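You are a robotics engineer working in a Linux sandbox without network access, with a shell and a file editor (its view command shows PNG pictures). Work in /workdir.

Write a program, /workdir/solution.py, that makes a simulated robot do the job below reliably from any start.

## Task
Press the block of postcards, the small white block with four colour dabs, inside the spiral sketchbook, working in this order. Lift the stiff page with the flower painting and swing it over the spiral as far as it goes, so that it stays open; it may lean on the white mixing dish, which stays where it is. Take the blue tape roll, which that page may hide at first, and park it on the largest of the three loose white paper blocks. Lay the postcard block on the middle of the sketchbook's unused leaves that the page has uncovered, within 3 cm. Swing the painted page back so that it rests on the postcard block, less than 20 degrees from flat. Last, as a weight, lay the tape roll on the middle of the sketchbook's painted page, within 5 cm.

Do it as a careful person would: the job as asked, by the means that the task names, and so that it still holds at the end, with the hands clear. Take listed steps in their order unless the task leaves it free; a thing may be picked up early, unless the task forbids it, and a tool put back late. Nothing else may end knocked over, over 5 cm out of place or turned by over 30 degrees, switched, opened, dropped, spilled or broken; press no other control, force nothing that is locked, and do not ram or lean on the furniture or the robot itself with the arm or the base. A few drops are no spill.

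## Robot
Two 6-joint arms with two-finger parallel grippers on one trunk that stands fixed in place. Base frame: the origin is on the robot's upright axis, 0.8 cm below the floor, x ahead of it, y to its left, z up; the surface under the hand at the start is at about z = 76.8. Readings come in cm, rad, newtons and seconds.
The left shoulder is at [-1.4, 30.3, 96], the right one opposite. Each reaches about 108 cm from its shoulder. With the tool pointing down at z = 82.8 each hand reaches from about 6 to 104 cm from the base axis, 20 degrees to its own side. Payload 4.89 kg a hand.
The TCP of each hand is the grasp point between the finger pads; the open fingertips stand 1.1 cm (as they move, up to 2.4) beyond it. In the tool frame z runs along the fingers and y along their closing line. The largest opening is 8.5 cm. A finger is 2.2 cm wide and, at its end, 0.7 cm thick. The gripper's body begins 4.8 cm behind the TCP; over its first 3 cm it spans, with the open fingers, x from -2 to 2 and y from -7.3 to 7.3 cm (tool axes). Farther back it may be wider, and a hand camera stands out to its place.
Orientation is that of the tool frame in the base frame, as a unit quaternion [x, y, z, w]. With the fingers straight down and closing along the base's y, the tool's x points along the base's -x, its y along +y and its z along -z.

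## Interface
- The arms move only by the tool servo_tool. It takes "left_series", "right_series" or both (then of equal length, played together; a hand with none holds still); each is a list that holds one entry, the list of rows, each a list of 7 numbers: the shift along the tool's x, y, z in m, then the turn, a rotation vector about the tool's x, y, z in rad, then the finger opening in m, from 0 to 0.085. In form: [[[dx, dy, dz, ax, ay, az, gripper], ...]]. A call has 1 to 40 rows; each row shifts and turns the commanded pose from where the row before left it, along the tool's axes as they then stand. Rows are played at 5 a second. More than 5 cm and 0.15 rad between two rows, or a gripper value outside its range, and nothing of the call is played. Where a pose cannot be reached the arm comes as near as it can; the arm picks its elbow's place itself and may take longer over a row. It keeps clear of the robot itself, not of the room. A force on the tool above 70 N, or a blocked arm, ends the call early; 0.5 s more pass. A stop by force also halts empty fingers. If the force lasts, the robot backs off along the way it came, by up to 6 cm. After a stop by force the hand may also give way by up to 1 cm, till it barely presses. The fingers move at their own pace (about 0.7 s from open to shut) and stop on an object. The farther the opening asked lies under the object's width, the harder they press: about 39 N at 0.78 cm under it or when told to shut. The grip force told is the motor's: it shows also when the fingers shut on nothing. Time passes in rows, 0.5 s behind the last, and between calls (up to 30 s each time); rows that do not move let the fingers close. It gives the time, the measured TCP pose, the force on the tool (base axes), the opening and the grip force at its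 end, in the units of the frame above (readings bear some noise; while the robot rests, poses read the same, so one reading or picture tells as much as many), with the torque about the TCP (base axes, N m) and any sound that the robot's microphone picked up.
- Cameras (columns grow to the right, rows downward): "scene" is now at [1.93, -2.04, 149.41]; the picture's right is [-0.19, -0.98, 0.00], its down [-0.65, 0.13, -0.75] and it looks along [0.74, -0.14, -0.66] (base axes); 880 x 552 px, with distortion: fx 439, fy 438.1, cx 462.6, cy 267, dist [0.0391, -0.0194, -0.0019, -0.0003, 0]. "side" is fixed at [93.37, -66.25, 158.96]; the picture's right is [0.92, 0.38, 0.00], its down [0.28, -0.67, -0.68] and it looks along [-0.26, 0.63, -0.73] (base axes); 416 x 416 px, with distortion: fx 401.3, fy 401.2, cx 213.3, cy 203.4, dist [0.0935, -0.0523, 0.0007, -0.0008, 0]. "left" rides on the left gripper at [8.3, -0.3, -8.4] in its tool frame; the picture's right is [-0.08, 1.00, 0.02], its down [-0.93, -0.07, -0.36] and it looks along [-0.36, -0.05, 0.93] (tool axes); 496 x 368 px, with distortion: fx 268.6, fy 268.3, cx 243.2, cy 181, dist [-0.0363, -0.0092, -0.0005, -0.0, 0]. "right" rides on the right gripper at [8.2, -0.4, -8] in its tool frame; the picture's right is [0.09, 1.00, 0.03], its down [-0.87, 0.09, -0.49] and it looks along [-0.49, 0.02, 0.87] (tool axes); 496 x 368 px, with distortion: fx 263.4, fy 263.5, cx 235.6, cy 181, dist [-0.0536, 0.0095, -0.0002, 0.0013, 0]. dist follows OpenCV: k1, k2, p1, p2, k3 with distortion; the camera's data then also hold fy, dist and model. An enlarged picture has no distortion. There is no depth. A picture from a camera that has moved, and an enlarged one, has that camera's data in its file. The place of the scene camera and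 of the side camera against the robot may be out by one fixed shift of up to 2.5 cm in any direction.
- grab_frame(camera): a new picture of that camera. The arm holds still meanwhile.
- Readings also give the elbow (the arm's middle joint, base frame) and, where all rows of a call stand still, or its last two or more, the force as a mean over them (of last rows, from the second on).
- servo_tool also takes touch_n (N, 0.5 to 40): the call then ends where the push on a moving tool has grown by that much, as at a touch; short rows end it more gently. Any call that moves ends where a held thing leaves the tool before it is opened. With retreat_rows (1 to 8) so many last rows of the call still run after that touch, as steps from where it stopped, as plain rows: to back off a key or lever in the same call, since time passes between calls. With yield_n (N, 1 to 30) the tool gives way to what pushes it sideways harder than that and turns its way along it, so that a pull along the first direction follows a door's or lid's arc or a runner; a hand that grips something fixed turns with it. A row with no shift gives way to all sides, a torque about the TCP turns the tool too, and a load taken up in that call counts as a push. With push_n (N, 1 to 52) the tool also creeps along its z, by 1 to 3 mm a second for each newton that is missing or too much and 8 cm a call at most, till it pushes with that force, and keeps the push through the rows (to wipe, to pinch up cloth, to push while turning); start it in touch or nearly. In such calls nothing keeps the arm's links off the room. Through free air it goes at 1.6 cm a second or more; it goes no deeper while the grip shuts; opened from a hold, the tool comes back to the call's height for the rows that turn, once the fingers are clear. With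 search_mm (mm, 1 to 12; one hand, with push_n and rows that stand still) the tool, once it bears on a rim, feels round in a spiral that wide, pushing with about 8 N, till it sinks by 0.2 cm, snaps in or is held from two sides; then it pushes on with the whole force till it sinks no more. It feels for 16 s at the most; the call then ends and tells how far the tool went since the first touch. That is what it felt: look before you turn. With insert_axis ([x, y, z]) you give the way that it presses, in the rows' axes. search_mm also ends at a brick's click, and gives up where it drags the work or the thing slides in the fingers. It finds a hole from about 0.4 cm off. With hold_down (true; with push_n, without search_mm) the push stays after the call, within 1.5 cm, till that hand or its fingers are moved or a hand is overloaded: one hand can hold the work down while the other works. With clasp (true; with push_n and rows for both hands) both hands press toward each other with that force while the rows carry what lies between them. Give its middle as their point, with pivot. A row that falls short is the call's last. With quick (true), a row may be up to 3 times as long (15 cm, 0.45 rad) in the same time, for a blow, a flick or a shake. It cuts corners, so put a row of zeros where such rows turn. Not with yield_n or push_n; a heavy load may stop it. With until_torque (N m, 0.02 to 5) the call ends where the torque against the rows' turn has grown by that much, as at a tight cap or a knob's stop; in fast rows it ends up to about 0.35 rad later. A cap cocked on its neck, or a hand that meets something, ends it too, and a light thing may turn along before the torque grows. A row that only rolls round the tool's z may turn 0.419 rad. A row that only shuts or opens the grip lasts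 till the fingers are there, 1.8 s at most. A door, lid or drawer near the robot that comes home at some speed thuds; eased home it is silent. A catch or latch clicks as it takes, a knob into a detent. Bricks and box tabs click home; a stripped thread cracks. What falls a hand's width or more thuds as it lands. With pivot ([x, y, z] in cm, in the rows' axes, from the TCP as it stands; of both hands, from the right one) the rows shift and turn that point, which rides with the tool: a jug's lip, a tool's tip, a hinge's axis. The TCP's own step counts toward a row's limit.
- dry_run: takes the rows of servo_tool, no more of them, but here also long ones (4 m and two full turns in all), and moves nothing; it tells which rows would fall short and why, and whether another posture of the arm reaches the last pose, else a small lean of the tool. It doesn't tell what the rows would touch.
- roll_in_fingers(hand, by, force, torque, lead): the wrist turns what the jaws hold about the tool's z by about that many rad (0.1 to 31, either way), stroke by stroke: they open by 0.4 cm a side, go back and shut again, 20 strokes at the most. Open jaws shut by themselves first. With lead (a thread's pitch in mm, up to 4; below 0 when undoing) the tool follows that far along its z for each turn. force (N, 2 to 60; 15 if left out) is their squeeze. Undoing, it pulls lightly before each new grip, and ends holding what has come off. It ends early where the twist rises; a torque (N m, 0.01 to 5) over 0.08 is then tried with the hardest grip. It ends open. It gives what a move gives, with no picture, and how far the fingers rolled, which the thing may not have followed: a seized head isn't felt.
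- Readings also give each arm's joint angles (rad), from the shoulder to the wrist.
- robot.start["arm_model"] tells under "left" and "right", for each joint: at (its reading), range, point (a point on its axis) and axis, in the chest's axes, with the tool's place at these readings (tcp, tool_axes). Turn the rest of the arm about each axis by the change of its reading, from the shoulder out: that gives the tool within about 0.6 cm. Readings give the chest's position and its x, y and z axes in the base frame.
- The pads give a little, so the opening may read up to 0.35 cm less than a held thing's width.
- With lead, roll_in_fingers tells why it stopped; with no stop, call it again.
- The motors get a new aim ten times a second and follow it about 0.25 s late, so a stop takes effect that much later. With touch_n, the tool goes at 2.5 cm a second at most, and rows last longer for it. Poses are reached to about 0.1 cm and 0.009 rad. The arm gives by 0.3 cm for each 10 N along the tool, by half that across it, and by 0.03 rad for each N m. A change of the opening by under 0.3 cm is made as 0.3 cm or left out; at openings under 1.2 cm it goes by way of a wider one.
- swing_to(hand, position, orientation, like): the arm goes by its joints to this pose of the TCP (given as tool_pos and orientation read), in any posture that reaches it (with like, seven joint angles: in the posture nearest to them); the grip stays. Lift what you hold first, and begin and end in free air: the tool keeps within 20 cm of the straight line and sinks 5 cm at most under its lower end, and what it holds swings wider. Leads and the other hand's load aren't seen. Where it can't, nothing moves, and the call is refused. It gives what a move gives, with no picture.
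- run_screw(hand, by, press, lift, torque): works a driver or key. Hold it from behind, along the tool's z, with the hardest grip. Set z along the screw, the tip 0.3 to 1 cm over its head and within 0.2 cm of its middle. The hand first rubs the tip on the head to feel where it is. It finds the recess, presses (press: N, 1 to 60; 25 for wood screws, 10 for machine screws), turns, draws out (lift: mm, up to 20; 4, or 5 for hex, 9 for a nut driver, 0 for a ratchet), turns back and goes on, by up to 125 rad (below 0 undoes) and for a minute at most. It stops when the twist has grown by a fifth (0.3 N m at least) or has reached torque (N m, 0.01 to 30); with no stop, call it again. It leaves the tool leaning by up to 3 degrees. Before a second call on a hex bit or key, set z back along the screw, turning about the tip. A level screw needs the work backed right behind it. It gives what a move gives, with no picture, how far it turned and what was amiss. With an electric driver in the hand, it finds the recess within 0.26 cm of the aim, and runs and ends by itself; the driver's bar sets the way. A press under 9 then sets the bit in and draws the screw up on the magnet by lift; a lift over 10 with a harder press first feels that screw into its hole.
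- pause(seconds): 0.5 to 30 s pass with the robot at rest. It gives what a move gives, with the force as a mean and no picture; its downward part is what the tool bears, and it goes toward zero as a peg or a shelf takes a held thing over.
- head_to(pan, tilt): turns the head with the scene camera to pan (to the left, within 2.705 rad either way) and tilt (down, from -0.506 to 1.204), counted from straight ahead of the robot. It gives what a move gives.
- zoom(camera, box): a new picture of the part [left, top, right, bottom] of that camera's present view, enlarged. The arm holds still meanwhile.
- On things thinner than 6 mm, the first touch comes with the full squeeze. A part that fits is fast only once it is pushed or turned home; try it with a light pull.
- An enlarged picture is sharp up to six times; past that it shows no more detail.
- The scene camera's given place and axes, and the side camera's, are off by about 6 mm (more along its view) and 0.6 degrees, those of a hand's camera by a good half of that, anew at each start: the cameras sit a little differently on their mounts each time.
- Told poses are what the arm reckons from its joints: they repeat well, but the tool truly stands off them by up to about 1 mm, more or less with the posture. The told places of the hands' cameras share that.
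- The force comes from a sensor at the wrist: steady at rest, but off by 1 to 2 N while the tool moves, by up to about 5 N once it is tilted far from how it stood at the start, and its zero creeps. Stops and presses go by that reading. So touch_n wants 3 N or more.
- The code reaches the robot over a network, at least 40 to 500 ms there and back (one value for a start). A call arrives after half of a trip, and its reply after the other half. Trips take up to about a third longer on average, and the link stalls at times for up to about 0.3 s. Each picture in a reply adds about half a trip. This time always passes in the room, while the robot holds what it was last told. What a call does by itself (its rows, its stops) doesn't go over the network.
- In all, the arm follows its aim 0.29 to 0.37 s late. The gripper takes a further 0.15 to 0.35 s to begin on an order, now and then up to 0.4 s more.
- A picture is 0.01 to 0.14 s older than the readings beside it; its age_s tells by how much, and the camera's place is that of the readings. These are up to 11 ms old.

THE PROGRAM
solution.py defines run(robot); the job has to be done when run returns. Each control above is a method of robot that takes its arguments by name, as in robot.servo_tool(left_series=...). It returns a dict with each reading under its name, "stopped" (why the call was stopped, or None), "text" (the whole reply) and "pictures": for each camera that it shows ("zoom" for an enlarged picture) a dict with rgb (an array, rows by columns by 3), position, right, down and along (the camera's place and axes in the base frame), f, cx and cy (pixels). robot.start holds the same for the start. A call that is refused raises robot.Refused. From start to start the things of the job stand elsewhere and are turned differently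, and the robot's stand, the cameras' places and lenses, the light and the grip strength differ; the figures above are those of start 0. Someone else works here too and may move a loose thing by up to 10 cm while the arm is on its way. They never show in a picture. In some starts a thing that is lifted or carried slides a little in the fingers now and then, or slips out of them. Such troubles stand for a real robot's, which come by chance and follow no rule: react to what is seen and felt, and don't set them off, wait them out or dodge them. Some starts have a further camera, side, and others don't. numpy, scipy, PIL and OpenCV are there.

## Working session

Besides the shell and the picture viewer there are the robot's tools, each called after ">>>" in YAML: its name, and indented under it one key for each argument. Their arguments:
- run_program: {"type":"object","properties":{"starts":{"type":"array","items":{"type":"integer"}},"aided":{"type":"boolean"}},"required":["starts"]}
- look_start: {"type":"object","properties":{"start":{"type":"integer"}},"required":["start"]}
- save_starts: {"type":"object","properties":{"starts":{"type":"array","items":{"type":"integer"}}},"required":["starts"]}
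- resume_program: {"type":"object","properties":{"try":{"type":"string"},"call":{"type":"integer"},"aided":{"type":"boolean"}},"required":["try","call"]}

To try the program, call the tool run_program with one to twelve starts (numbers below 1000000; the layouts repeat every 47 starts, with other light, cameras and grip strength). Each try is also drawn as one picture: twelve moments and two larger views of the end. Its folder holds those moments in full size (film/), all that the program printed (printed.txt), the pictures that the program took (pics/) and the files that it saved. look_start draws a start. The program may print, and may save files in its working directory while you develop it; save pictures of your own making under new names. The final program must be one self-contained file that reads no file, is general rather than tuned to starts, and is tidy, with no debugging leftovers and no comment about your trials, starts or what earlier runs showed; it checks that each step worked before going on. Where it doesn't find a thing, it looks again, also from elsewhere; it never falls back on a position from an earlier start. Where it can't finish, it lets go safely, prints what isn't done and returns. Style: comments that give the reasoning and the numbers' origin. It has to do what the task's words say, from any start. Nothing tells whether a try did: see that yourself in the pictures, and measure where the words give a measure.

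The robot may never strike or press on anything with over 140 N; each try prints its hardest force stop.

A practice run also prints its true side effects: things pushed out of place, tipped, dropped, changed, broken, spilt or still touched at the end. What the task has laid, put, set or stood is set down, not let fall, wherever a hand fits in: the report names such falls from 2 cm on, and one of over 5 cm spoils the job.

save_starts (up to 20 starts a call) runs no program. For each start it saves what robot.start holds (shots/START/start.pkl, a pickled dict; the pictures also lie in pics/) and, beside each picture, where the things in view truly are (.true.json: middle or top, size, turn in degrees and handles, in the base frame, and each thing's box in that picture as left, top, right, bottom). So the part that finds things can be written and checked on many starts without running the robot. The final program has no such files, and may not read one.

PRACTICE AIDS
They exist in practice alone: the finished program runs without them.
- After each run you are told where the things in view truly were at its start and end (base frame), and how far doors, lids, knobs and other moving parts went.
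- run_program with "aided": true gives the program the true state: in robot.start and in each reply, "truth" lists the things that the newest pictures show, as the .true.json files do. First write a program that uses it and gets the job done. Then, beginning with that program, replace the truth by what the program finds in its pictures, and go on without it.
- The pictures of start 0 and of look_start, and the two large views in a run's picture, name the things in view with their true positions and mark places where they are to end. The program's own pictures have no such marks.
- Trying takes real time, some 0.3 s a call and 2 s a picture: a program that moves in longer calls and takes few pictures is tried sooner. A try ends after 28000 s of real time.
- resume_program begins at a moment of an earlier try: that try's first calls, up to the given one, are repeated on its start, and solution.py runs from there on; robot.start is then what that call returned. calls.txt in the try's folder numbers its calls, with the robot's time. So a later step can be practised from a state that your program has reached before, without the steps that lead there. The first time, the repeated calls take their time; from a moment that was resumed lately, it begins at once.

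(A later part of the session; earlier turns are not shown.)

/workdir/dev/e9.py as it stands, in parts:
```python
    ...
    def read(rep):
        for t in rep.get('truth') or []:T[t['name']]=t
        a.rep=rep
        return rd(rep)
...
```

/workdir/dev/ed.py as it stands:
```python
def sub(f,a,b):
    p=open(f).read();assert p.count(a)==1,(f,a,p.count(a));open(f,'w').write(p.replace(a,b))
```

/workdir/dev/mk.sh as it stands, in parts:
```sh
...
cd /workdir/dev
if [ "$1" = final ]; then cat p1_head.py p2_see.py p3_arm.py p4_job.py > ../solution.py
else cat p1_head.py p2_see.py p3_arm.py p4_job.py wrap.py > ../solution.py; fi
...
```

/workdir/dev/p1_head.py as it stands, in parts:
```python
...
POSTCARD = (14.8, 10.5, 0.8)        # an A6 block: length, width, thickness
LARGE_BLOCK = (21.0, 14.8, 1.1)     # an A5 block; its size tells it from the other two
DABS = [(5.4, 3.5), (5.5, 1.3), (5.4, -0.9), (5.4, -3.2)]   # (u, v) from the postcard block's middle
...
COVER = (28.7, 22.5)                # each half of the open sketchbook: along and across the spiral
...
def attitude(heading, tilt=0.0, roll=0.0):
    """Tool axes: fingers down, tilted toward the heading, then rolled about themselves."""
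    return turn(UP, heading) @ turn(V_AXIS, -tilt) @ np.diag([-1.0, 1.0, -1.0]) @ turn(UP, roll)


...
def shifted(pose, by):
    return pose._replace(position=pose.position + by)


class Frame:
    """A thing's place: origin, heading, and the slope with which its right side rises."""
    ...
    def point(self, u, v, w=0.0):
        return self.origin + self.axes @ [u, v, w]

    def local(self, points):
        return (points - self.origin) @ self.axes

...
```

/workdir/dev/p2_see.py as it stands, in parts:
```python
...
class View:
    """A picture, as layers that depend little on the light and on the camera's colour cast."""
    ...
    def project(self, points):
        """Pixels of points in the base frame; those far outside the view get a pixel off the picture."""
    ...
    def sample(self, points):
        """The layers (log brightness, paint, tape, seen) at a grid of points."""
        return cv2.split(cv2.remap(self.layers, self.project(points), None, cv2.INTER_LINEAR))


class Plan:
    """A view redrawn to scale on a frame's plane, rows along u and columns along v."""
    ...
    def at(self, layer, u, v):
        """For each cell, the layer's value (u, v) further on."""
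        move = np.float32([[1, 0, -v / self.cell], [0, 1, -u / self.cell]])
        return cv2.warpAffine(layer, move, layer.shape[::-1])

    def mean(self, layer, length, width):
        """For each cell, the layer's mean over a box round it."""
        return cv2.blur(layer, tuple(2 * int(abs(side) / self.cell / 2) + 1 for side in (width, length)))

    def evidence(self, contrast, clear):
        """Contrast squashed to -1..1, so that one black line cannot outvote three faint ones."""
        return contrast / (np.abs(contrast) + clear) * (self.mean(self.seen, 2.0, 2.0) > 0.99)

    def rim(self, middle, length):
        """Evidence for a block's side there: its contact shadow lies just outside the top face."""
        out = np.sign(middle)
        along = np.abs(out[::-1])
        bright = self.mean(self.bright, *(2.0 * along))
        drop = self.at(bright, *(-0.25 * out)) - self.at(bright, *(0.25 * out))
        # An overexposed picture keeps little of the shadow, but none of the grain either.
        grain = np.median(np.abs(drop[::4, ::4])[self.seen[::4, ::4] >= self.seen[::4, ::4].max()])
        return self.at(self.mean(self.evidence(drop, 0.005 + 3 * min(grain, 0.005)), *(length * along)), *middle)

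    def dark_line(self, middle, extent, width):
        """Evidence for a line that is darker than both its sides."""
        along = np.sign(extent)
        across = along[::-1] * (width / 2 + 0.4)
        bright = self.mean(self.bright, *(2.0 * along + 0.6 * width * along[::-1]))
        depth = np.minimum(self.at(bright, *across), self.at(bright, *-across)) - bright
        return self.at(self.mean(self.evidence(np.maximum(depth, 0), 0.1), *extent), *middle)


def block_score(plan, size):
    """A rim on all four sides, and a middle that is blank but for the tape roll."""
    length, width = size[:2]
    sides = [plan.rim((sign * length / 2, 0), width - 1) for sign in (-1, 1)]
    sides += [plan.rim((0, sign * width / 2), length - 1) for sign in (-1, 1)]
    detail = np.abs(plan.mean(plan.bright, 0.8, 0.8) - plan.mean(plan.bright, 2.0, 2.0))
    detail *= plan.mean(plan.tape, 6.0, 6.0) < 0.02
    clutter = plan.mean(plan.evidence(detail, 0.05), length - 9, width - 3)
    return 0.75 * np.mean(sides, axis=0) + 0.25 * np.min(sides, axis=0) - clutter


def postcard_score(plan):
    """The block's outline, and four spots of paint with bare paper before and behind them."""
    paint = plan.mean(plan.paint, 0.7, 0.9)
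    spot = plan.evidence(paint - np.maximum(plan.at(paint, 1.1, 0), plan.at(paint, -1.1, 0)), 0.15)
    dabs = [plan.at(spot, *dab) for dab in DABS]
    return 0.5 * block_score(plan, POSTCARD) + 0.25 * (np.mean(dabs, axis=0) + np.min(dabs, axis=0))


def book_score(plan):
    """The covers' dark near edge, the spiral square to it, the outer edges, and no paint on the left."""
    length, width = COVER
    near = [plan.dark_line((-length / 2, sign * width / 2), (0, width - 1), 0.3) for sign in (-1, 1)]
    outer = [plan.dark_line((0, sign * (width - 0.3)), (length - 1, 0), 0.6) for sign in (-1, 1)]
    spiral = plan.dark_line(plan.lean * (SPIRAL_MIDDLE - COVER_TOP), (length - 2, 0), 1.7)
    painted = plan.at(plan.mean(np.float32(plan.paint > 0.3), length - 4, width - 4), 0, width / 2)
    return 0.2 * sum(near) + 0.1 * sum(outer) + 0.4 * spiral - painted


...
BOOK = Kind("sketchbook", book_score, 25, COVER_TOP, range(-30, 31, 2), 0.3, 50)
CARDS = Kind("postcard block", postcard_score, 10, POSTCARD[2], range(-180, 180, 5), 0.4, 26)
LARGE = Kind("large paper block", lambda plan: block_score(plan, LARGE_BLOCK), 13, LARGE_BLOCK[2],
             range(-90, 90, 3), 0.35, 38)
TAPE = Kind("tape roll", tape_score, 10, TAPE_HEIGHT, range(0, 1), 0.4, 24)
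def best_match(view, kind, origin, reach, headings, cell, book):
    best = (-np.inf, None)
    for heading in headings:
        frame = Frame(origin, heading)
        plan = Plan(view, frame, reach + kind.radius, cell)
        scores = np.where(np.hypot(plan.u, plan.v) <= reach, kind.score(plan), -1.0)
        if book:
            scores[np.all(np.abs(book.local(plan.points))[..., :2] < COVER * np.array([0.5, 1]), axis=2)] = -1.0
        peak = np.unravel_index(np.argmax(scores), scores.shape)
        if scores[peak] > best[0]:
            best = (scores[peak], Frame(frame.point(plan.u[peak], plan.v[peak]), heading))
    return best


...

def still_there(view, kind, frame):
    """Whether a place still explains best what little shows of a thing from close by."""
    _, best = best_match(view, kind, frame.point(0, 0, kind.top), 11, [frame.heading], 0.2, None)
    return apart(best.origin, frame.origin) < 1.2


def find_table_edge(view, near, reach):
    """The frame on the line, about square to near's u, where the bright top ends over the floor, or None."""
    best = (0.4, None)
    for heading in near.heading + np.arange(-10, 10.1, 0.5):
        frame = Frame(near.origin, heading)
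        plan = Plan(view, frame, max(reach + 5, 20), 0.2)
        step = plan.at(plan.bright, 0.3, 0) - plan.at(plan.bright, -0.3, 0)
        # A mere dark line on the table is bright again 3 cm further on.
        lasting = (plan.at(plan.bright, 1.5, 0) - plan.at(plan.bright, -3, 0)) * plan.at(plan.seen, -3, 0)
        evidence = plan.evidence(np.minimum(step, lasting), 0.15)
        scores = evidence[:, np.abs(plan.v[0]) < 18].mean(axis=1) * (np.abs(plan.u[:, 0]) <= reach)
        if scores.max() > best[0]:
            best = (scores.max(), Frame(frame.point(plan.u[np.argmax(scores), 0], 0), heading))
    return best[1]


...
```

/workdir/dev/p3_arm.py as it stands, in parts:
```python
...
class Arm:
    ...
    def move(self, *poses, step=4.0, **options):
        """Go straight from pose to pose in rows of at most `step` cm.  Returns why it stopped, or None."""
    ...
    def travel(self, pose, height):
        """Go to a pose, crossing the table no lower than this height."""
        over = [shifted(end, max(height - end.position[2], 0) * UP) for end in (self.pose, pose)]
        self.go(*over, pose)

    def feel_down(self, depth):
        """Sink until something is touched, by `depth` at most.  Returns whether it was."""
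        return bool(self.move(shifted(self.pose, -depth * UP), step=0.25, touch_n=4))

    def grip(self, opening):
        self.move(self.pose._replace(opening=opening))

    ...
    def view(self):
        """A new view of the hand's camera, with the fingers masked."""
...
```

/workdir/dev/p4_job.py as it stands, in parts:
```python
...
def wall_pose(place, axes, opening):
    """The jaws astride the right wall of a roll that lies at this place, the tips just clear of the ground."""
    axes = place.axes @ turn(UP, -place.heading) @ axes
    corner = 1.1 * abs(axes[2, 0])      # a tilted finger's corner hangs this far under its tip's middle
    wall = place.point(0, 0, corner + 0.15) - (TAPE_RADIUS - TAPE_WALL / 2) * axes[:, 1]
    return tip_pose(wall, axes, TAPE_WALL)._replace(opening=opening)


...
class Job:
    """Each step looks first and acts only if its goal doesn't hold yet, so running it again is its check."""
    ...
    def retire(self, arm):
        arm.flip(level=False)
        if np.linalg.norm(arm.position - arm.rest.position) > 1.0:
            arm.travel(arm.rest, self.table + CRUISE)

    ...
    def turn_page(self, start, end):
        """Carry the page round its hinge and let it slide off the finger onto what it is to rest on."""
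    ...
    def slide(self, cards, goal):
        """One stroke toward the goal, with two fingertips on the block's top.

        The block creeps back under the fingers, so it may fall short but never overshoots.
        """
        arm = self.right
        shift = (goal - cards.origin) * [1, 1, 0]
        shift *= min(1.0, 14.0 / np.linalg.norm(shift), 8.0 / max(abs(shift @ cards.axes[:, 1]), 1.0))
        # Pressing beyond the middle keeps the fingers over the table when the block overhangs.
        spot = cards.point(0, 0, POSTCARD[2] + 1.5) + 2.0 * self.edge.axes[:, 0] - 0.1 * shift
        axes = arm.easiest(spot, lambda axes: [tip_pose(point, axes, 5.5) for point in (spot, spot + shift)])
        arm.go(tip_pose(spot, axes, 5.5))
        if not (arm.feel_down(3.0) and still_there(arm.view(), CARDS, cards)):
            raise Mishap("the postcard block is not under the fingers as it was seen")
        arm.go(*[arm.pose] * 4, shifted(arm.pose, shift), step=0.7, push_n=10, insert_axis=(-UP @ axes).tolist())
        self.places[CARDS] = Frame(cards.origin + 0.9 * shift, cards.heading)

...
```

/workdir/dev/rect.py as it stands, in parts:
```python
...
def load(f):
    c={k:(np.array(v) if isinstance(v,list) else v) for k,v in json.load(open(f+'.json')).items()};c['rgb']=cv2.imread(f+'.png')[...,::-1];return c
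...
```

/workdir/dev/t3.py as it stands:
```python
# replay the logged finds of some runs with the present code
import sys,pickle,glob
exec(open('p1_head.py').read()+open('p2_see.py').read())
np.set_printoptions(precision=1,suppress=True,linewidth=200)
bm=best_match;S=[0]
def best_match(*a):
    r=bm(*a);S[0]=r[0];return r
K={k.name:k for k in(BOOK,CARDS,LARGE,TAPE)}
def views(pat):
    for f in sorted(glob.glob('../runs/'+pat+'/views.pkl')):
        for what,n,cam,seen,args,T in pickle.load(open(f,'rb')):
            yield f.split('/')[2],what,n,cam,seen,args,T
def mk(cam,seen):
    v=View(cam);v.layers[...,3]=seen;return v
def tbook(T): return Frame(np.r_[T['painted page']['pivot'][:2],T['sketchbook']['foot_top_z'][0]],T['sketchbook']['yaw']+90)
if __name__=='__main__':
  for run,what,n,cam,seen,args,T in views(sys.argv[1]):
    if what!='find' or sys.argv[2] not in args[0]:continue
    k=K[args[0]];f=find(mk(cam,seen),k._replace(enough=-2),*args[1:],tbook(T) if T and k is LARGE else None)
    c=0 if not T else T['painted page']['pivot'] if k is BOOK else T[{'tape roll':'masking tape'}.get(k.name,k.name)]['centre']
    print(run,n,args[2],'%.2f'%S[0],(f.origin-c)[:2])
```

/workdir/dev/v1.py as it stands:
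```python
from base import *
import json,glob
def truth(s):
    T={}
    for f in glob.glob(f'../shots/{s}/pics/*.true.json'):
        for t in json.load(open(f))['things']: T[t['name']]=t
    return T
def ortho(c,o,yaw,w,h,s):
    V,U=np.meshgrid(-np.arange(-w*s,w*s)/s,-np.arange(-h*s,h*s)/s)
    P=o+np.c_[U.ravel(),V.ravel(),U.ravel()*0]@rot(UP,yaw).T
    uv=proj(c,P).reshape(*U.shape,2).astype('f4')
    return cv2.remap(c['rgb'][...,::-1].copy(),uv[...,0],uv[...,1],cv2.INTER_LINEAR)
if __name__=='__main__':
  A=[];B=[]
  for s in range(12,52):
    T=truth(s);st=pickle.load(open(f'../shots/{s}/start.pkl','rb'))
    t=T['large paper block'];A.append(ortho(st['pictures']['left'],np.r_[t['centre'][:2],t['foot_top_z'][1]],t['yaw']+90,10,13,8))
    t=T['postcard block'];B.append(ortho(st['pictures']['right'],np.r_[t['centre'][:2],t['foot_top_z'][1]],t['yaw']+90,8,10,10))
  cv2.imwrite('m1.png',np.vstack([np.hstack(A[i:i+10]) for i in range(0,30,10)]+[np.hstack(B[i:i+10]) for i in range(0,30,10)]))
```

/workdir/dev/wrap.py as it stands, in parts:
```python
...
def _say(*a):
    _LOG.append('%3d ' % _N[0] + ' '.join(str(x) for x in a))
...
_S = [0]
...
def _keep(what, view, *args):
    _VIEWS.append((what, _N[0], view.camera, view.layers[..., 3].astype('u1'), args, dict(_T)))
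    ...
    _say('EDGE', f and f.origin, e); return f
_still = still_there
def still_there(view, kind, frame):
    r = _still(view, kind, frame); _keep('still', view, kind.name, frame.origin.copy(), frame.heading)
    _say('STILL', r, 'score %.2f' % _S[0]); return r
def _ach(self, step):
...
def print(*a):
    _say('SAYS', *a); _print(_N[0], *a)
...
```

View /workdir/dev/m1.png

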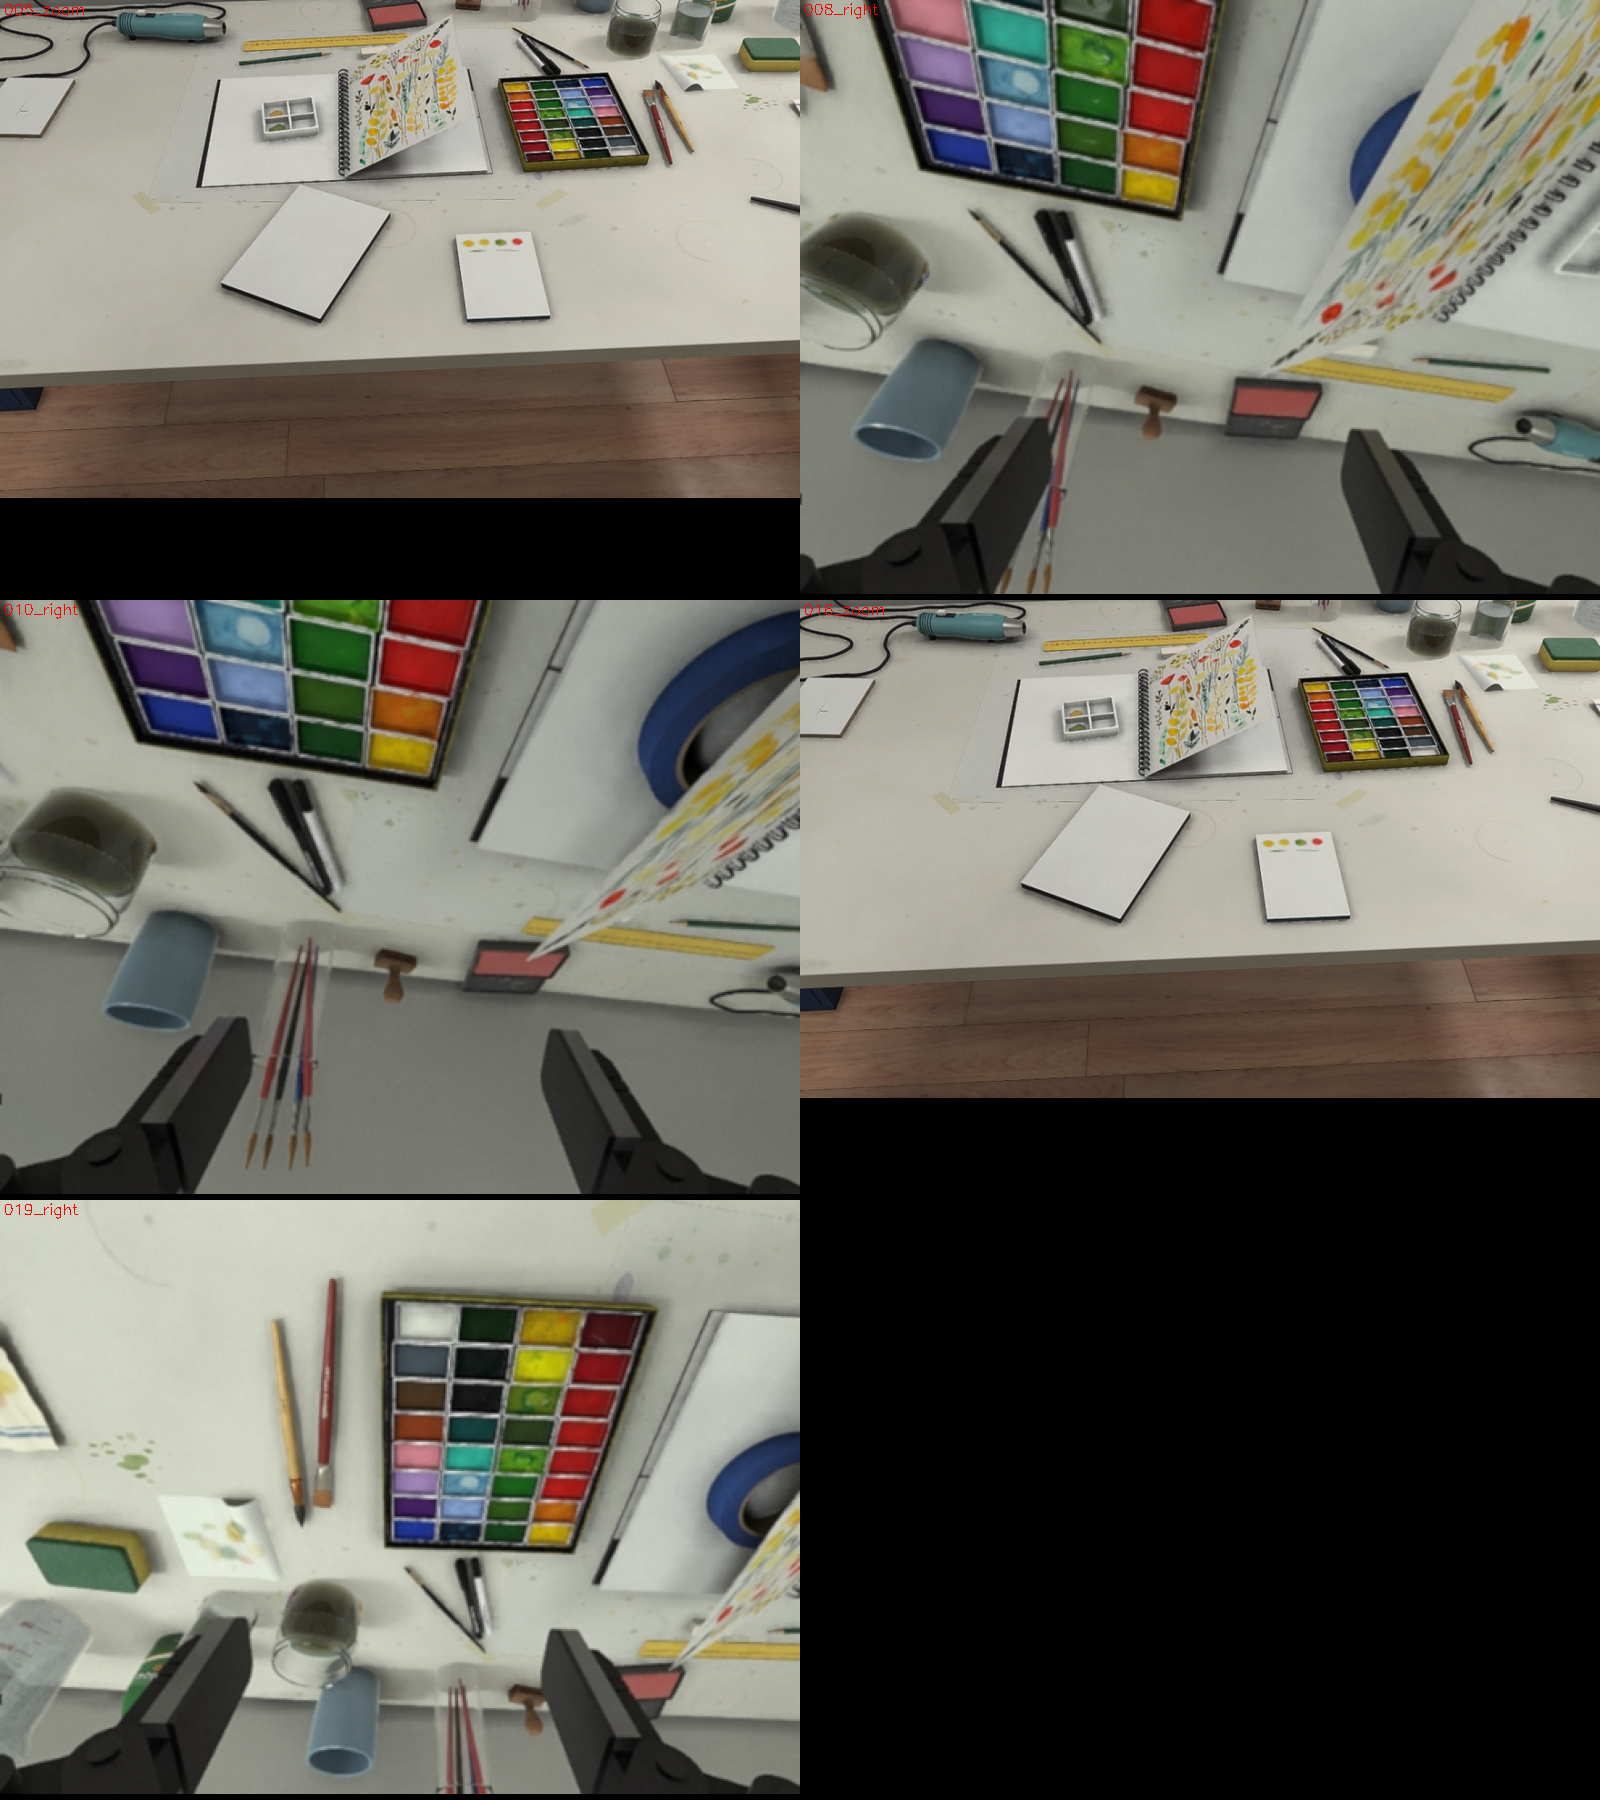

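```bash
cd /workdir/dev; python3 - <<'E'
from ed import sub
p=open('p2_see.py').read()
a=p.index('    def rim(self');b=p.index('    def dark_line')
p=p[:a]+'''    def rim(self, out, length):
        """Evidence for a block's side that faces this way: its contact shadow lies just outside the top face."""
        along = np.abs(out[::-1])
        bright = self.mean(self.bright, *(2.0 * along))
        drop = self.at(bright, *(-0.25 * out)) - self.at(bright, *(0.25 * out))
        # An overexposed picture keeps little of the shadow, but none of the grain either.
        grain = np.median(np.abs(drop[::4, ::4])[self.seen[::4, ::4] >= self.seen[::4, ::4].max()])
        return self.mean(self.evidence(drop, 0.005 + 3 * min(grain, 0.005)), *(length * along))

'''+p[b:]
a=p.index('def block_score');b=p.index('def postcard_score')
p=p[:a]+'''def block_score(plan, size):
    """A rim on all four sides, give or take 5 % of the size, and a middle that is blank but for the tape."""
    size = np.array(size[:2])
    outs = np.array([(1, 0), (-1, 0), (0, 1), (0, -1)])
    rims = [plan.rim(out, np.abs(out[::-1]) @ size - 1) for out in outs]
    outline = -1.0
    for scale in np.linspace(0.95, 1.05, 5):
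        sides = [plan.at(rim, *(out * size * scale / 2)) for rim, out in zip(rims, outs)]
        outline = np.maximum(outline, 0.7 * np.mean(sides, axis=0) + 0.3 * np.min(sides, axis=0))
    detail = np.abs(plan.mean(plan.bright, 0.8, 0.8) - plan.mean(plan.bright, 2.0, 2.0))
    clutter = plan.mean(plan.evidence(detail, 0.03), *(size - [9, 3]))
    return outline - clutter * (plan.mean(plan.tape, *size) < 0.08)


'''+p[b:]
a=p.index('def still_there');b=p.index('def find_table_edge')
p=p[:a]+'''def dabs_show(view, cards):
    """Whether, of the dabs that the fingers leave in sight, most lie where they were seen before."""
    around = [(0, 0), (0.5, 0), (-0.5, 0), (0, 0.5), (0, -0.5)]
    points = np.array([[cards.point(u + du, v + dv, POSTCARD[2]) for du, dv in around] for u, v in DABS])
    _, paint, _, seen = view.sample(points)
    return 2 * np.sum((paint * seen).max(axis=1) > 0.35) >= np.sum(seen[:, 0])


'''+p[b:]
open('p2_see.py','w').write(p)
sub('p4_job.py','still_there(arm.view(), CARDS, cards)','dabs_show(arm.view(), cards)')
sub('wrap.py','''_still = still_there
def still_there(view, kind, frame):
    r = _still(view, kind, frame); _keep('still', view, kind.name, frame.origin.copy(), frame.heading)
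    _say('STILL', r, 'score %.2f' % _S[0]); return r''','''_still = dabs_show
def dabs_show(view, frame):
    r = _still(view, frame); _keep('still', view, 'c', frame.origin.copy(), frame.heading)
    _say('STILL', r); return r''')
E
cat > t4.py <<'E'
from t3 import *
for run,what,n,cam,seen,args,T in views(sys.argv[1]):
    if what!='still':continue
    v=mk(cam,seen);cards=Frame(*args[1:])
    around = [(0, 0), (0.5, 0), (-0.5, 0), (0, 0.5), (0, -0.5)]
    points = np.array([[cards.point(u + du, w + dv, POSTCARD[2]) for du, dv in around] for u, w in DABS])
    _, paint, _, s = v.sample(points)
    print(run,n,(paint*s).max(1),s[:,0],dabs_show(v,cards),[bool(dabs_show(v,Frame(cards.point(d,0),cards.heading))) for d in(-6,-3,3,6)])
E
python3 t4.py '015*'
cat > t5.py <<'E'
# true and best false scores in overview pictures and start pictures
from t3 import *
from v1 import truth
import time
def both(v,kind,T,name,zt):
    c=np.array(T[name]['centre']);book=tbook(T);bt=bf=-1
    for h in kind.headings:
        fr=Frame([76,0,zt+kind.top],h);p=Plan(v,fr,45+kind.radius,.25);s=kind.score(p)
        s[np.hypot(p.u,p.v)>45]=-1
        if kind is LARGE:s[np.all(np.abs(book.local(p.points))[..., :2] < COVER * np.array([0.5, 1]), axis=2)]=-1
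        d=np.linalg.norm(p.points[...,:2]-c[:2],axis=2)
        bt=max(bt,s[d<5.5].max());bf=max(bf,s[d>8].max())
    return '%.2f/%.2f'%(bt,bf)
for run,what,n,cam,seen,args,T in views('01[45]*'):
    if what=='find' and n==4 and 'large' in args[0]:
        t=time.time();v=mk(cam,seen);print(run,both(v,LARGE,T,'large paper block',76.5),both(v,CARDS,T,'postcard block',76.5),round(time.time()-t),flush=True)
for s in range(0,47,2):
    T=truth(s);st=pickle.load(open(f'../shots/{s}/start.pkl','rb'))
    print(s,[both(View(st['pictures'][c]),LARGE,T,'large paper block',76.5) for c in('left','right')],flush=True)
E
timeout 560 python3 t5.py
```

```text
015_start10 56 [0.  1.5 0.9 0. ] [0. 1. 1. 0.] True [False, False, False, False]
015_start10 62 [0.  1.5 1.  1.5] [0. 1. 1. 0.] True [False, False, False, True]
015_start10 68 [0.  1.5 0.9 1.6] [0. 1. 1. 1.] True [False, False, False, True]
015_start13 65 [0.  0.8 0.7 0. ] [0. 1. 1. 0.] True [False, False, False, False]
015_start19 48 [0.  1.6 0.8 0. ] [0. 1. 1. 0.] True [False, False, False, False]
015_start19 53 [0.  1.6 0.8 0. ] [0. 1. 1. 0.] True [False, False, False, False]
015_start19 58 [0.  1.5 0.8 0. ] [0. 1. 1. 0.] True [False, False, False, False]
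015_start19 63 [ 0.   1.5  0.8 -0. ] [0. 1. 1. 0.] True [False, False, False, False]
015_start19 68 [0.  1.6 0.9 0. ] [0. 1. 1. 0.] True [False, False, False, False]
015_start19 73 [ 0.   1.6  0.9 -0. ] [0. 1. 1. 0.] True [False, False, False, False]
015_start19 78 [0.  1.5 0.8 0. ] [0. 1. 1. 0.] True [False, False, False, False]
015_start3 48 [ 0.   1.2  0.7 -0. ] [0. 1. 1. 0.] True [False, False, False, False]
015_start3 54 [ 0.   1.2  0.7 -0. ] [0. 1. 1. 0.] True [False, False, False, False]
015_start3 60 [0.1 1.2 0.8 0. ] [0. 1. 1. 0.] True [False, False, False, False]
015_start4 65 [0.  1.5 0.9 1.1] [0. 1. 1. 0.] True [False, False, False, False]
015_start4 71 [0.  1.5 1.  1.2] [0. 1. 1. 0.] True [False, False, False, False]
014_start0 0.54/0.64 0.70/0.48 5
014_start1 0.85/0.80 0.70/0.72 5
014_start2 0.84/0.74 0.81/0.48 5
015_start10 0.77/0.72 0.79/0.37 5
015_start13 0.66/0.28 0.66/0.40 5
015_start19 0.75/0.34 0.72/0.30 5
015_start3 0.83/0.75 0.74/0.42 5
015_start39 0.83/0.68 0.76/0.54 5
015_start4 0.87/0.82 0.75/0.45 5
0 ['0.82/0.54', '0.70/0.75']
2 ['0.85/0.61', '0.32/0.65']
4 ['0.86/0.71', '0.37/0.73']
6 ['0.82/0.74', '0.20/0.64']
8 ['0.87/0.29', '0.33/0.82']
10 ['0.86/0.28', '0.86/0.62']
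12 ['0.84/0.59', '0.56/0.69']
14 ['0.66/0.31', '0.30/0.41']
16 ['0.74/0.25', '0.67/0.81']
18 ['0.78/0.26', '0.81/0.24']
20 ['0.75/0.25', '0.69/0.30']
22 ['0.88/0.81', '0.33/0.71']
24 ['0.73/0.51', '0.70/0.22']
26 ['0.72/0.25', '0.76/0.31']
28 ['0.83/0.84', '0.04/0.37']
30 ['0.82/0.33', '0.79/0.41']
32 ['0.83/0.26', '0.32/0.32']
34 ['0.84/0.62', '0.88/0.69']
36 ['0.86/0.33', '0.35/0.68']
38 ['0.84/0.74', '0.75/0.42']
40 ['0.76/0.60', '0.73/0.60']
42 ['0.83/0.32', '0.63/0.68']
44 ['0.79/0.22', '0.80/0.68']
46 ['0.83/0.30', '0.80/0.29']
```

```bash
cd /workdir/dev; python3 - <<'E'
from ed import sub
sub('p2_see.py','''    detail = np.abs(plan.mean(plan.bright, 0.8, 0.8) - plan.mean(plan.bright, 2.0, 2.0))
    clutter = plan.mean(plan.evidence(detail, 0.03), *(size - [9, 3]))
    return outline - clutter * (plan.mean(plan.tape, *size) < 0.08)
''','''    marked = (np.abs(plan.paint) > 0.25) | (plan.mean(plan.bright, 2.0, 2.0) - plan.bright > 0.12)
    marked &= plan.mean(plan.tape, 4.0, 4.0) < 0.05
    return outline - 2.0 * plan.mean(np.float32(marked), *(size - 2))
''')
E
timeout 560 python3 t5.py;  python3 t3.py 012* large
```

```text
014_start0 0.59/0.51 0.66/0.47 5
014_start1 0.89/0.32 0.68/0.44 5
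014_start2 0.89/0.42 0.79/0.39 5
015_start10 0.82/0.40 0.75/0.40 5
015_start13 0.75/0.40 0.64/0.41 5
015_start19 0.80/0.52 0.69/0.28 5
015_start3 0.88/0.33 0.71/0.36 5
015_start39 0.88/0.43 0.73/0.44 5
015_start4 0.91/0.51 0.70/0.40 5
0 ['0.85/0.33', '0.72/0.37']
2 ['0.90/0.39', '0.20/0.42']
4 ['0.90/0.38', '0.28/0.43']
6 ['0.87/0.41', '0.07/0.36']
8 ['0.92/0.36', '0.37/0.41']
10 ['0.93/0.38', '0.90/0.47']
12 ['0.92/0.45', '0.61/0.43']
14 ['0.76/0.42', '0.19/0.36']
16 ['0.85/0.39', '0.72/0.48']
18 ['0.88/0.38', '0.88/0.38']
20 ['0.84/0.36', '0.76/0.41']
22 ['0.92/0.36', '0.30/0.46']
24 ['0.78/0.38', '0.79/0.39']
26 ['0.80/0.37', '0.83/0.49']
28 ['0.87/0.35', '0.00/0.45']
30 ['0.86/0.38', '0.87/0.47']
32 ['0.91/0.39', '0.32/0.46']
34 ['0.93/0.38', '0.95/0.47']
36 ['0.90/0.41', '0.32/0.45']
38 ['0.89/0.40', '0.83/0.44']
40 ['0.84/0.38', '0.80/0.41']
42 ['0.88/0.39', '0.68/0.50']
44 ['0.88/0.33', '0.85/0.43']
46 ['0.87/0.36', '0.86/0.36']
012_start0 4 45 0.87 [ 2.8 -1.2]
012_start0 6 13 0.80 [-0.4 -0.2]
012_start0 10 13 0.64 [-0.4 -0.2]
012_start0 22 13 0.81 [-0.5 -0.1]
012_start0 31 13 0.86 [-0.5 -0.1]
012_start0 41 13 0.68 [-0.5 -0.1]
012_start0 52 13 0.44 [-0.8  0.1]
012_start0 64 13 0.71 [-0.5 -0.1]
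012_start0 66 25 0.63 [-0.6 -0.2]
012_start0 69 45 0.74 [ 2.5 -1.3]
012_start0 71 13 0.05 [ 16.6 -21.6]
012_start0 83 13 0.20 [ 16.4 -22. ]
012_start0 85 13 0.31 [ 45.5 -21.5]
012_start0 97 13 0.24 [ 47.7 -22. ]
012_start0 99 25 0.29 [ 47.1 -35.4]
012_start0 101 13 0.18 [ 16.5 -21.4]
```

```bash
cd /workdir/dev; cat > t6.py <<'E'
from t3 import *
ims=[]
for run,what,n,cam,seen,args,T in views('01[45]*'):
    if what=='find' and n==4 and 'large' in args[0] and run in('014_start0','015_start19','015_start4','015_start39'):
        v=mk(cam,seen);im=cam['rgb'][...,::-1].copy();book=tbook(T)
        for kind,name,size in((LARGE,'large paper block',LARGE_BLOCK),(CARDS,'postcard block',POSTCARD)):
            c=np.array(T[name]['centre']);b=(-1,)
            for h in kind.headings:
                fr=Frame([76,0,76.5+kind.top],h);p=Plan(v,fr,45+kind.radius,.25);s=kind.score(p)
                s[np.hypot(p.u,p.v)>45]=-1
                if kind is LARGE:s[np.all(np.abs(book.local(p.points))[..., :2] < COVER * np.array([0.5, 1]), axis=2)]=-1
                s[np.linalg.norm(p.points[...,:2]-c[:2],axis=2)<8]=-1
                if s.max()>b[0]:b=(s.max(),Frame(p.points[np.unravel_index(s.argmax(),s.shape)],h))
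            for q in v.project(b[1].outline(size)):cv2.circle(im,(int(q[0]),int(q[1])),1,(0,0,255))
        ims.append(cv2.resize(im,(800,500)))
cv2.imwrite('m1.png',np.vstack([np.hstack(ims[:2]),np.hstack(ims[2:])]))
E
python3 t6.py
```

```text
(no output)
```

View /workdir/dev/m1.png

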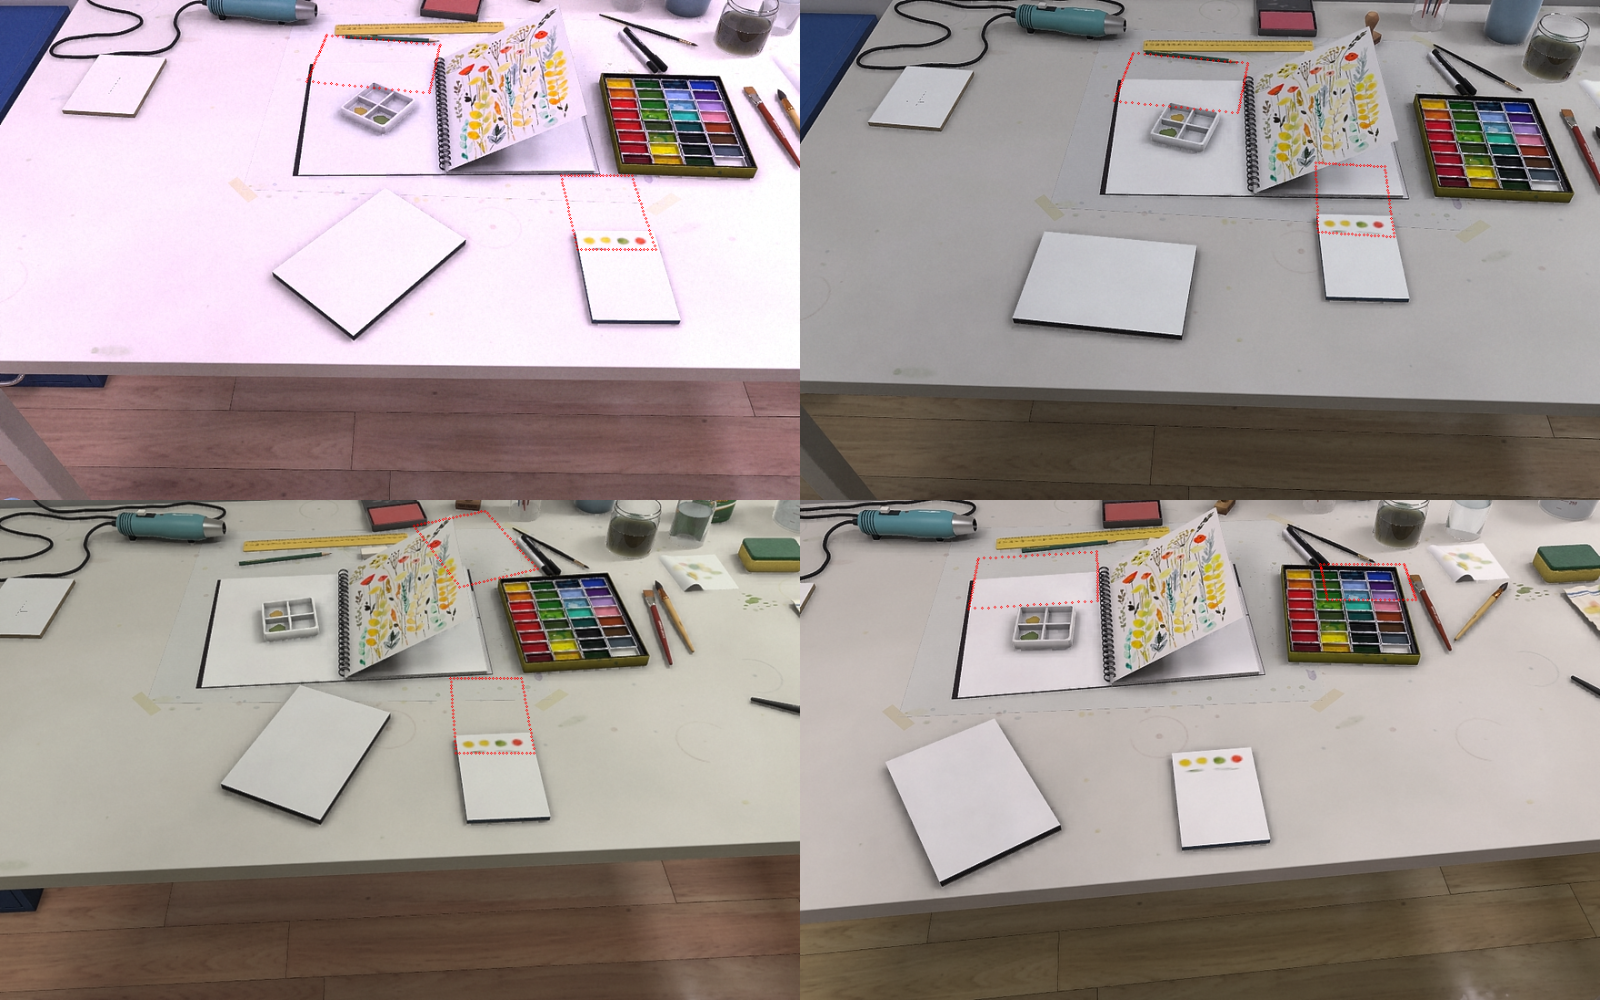

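```bash
cd /workdir/dev; python3 - <<'E'
from ed import sub
p=open('p2_see.py').read()
a=p.index('def block_score');b=p.index('def book_score')
p=p[:a]+'''def outline_score(plan, size):
    """A rim on all four sides of a block, give or take 5 % of its size."""
    size = np.array(size[:2])
    outs = np.array([(1, 0), (-1, 0), (0, 1), (0, -1)])
    rims = [plan.rim(out, np.abs(out[::-1]) @ size - 1) for out in outs]
    best = -1.0
    for scale in np.linspace(0.95, 1.05, 5):
        sides = [plan.at(rim, *(out * size * scale / 2)) for rim, out in zip(rims, outs)]
        best = np.maximum(best, 0.7 * np.mean(sides, axis=0) + 0.3 * np.min(sides, axis=0))
    return best


def marks(plan):
    """Where the plan shows anything but blank paper."""
    return np.float32((np.abs(plan.paint) > 0.25) | (plan.mean(plan.bright, 2.0, 2.0) - plan.bright > 0.1))


def large_score(plan):
    """The block's outline, and a top that is blank but for the tape roll."""
    marked = marks(plan) * (plan.mean(plan.tape, 4.0, 4.0) < 0.05)
    return outline_score(plan, LARGE_BLOCK) - 2.0 * plan.mean(marked, LARGE_BLOCK[0] - 2, LARGE_BLOCK[1] - 2)


def postcard_score(plan):
    """The block's outline, a blank middle, and four spots of paint with bare paper before and behind them."""
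    paint = plan.mean(plan.paint, 0.7, 0.9)
    spot = plan.evidence(paint - np.maximum(plan.at(paint, 1.1, 0), plan.at(paint, -1.1, 0)), 0.15)
    dabs = [plan.at(spot, *dab) for dab in DABS]
    return (0.5 * outline_score(plan, POSTCARD) + 0.25 * (np.mean(dabs, axis=0) + np.min(dabs, axis=0))
            - plan.mean(marks(plan), 6.0, 8.0))


'''+p[b:]
open('p2_see.py','w').write(p)
sub('p2_see.py','''lambda plan: block_score(plan, LARGE_BLOCK), 13, LARGE_BLOCK[2],
             range(-90, 90, 3), 0.35, 38)''','''large_score, 14, LARGE_BLOCK[2], range(-90, 90, 2), 0.5, 38)''')
sub('p2_see.py','''            scores[np.all(np.abs(book.local(plan.points))[..., :2] < COVER * np.array([0.5, 1]), axis=2)] = -1.0
''','''            u, v, _ = np.moveaxis(book.local(plan.points), 2, 0)
            scores[(u > -COVER[0] / 2 - 4) & (np.abs(v) < COVER[1] + 6)] = -1.0
''')
sub('t5.py',"s[np.all(np.abs(book.local(p.points))[..., :2] < COVER * np.array([0.5, 1]), axis=2)]=-1","q=book.local(p.points);s[(q[...,0]>-18.35)&(abs(q[...,1])<28.5)]=-1")
sub('t5.py','range(0,47,2)','range(1,47,4)')
E
timeout 560 python3 t5.py;  python3 t3.py '01[45]*' postcard | awk '{printf "%s:%s ", $3,$4} END{print ""}'; python3 t3.py '01[45]*' postcard | awk '$4<0.62'
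cat > e10.py <<'E'
np.set_printoptions(precision=1, suppress=True, linewidth=200)
def run(robot):
    j=Job(robot);a=j.right;T={}
    rd=a.read
    def read(rep):
        for t in rep.get('truth') or []:T[t['name']]=t
        a.rep=rep
        return rd(rep)
    a.read=read;read(robot.start)
    j.table=zt=T['sketchbook']['foot_top_z'][0]
    book=j.places[BOOK]=Frame(np.r_[T['painted page']['pivot'][:2],zt],T['sketchbook']['yaw']+90)
    j.turn_page(28,160)
    home=np.array(T['masking tape']['centre'])
    for k in range(5):
        t=T['masking tape'];p=Frame(np.r_[t['centre'][:2],zt+.8])
        w=wall_pose(p,attitude(20,25),5.5)
        a.travel(w,zt+12);a.grip(0)
        rel=lambda:np.array(T['masking tape']['centre'])-a.position
        r0=rel();w=wall_pose(Frame(np.r_[home[:2]-[0,1],zt+.8]),attitude(20,25),0);o=[];t0=a.rep['time_s']
        for x in (0,-3,-6,-3,0,3,0,-3,-6,-3,0,3,0):
            s=a.move(shifted(w,[x,0,4.5]),step=1.6)
            d=rel()-r0
            o.append('%.1f/%d/%.1f'%(d[2],T['masking tape']['tilt'],a.opening))
            if s:o.append('LOST');break
        print(*o,round(a.rep['time_s']-t0),d)
        if not s:a.feel_down(5)
        a.grip(4.5)
    j.retire(a)
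E
cat p1_head.py p2_see.py p3_arm.py p4_job.py e10.py > ../solution.py
```

```text
014_start0 0.64/0.34 0.72/0.52 7
014_start1 0.89/0.32 0.73/0.46 7
014_start2 0.89/0.42 0.84/0.51 7
015_start10 0.81/0.35 0.82/0.41 6
015_start13 0.76/0.41 0.70/0.46 7
015_start19 0.89/0.42 0.75/0.48 7
015_start3 0.95/0.32 0.77/0.49 7
015_start39 0.88/0.32 0.78/0.49 7
015_start4 0.93/0.35 0.77/0.47 7
1 ['0.88/0.34', '0.49/0.28']
5 ['0.92/0.35', '0.58/0.34']
9 ['0.71/0.33', '0.66/0.35']
13 ['0.67/0.31', '0.82/0.43']
17 ['0.88/0.41', '0.73/0.33']
21 ['0.92/0.40', '0.19/0.31']
25 ['0.84/0.35', '0.51/0.32']
29 ['0.92/0.40', '0.91/0.45']
33 ['0.68/0.41', '0.64/0.35']
37 ['0.78/0.37', '0.83/0.32']
41 ['0.88/0.33', '0.93/0.31']
45 ['0.93/0.35', '0.89/0.36']
45:0.80 13:0.64 13:0.66 13:0.66 13:0.64 13:0.65 13:0.65 6:0.56 13:0.66 45:0.87 13:0.87 13:0.88 13:0.87 13:0.87 13:0.87 6:0.71 13:0.49 45:0.89 13:0.89 13:0.89 13:0.89 13:0.89 6:0.73 13:0.85 45:0.89 13:0.90 13:0.90 13:0.90 13:0.90 13:0.90 6:0.74 13:0.61 45:0.79 13:0.83 13:0.83 13:0.83 13:0.82 6:0.52 13:0.80 45:0.88 13:0.88 13:0.89 13:0.89 13:0.89 13:0.89 13:0.89 13:0.89 13:0.89 45:0.88 13:0.86 13:0.85 13:0.84 13:0.83 13:0.86 6:0.69 13:0.73 45:0.89 45:0.89 45:0.89 45:0.89 45:0.89 45:0.89 45:0.89 45:0.90 13:0.90 13:0.90 13:0.90 13:0.89 13:0.90 6:0.73 13:0.82 
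014_start0 66 6 0.56 [ 0.2 -0.4]
014_start1 91 13 0.49 [-0.4 -0.1]
015_start10 87 13 0.61 [-0.3 -0.1]
015_start13 72 6 0.52 [0.4 0.1]
```

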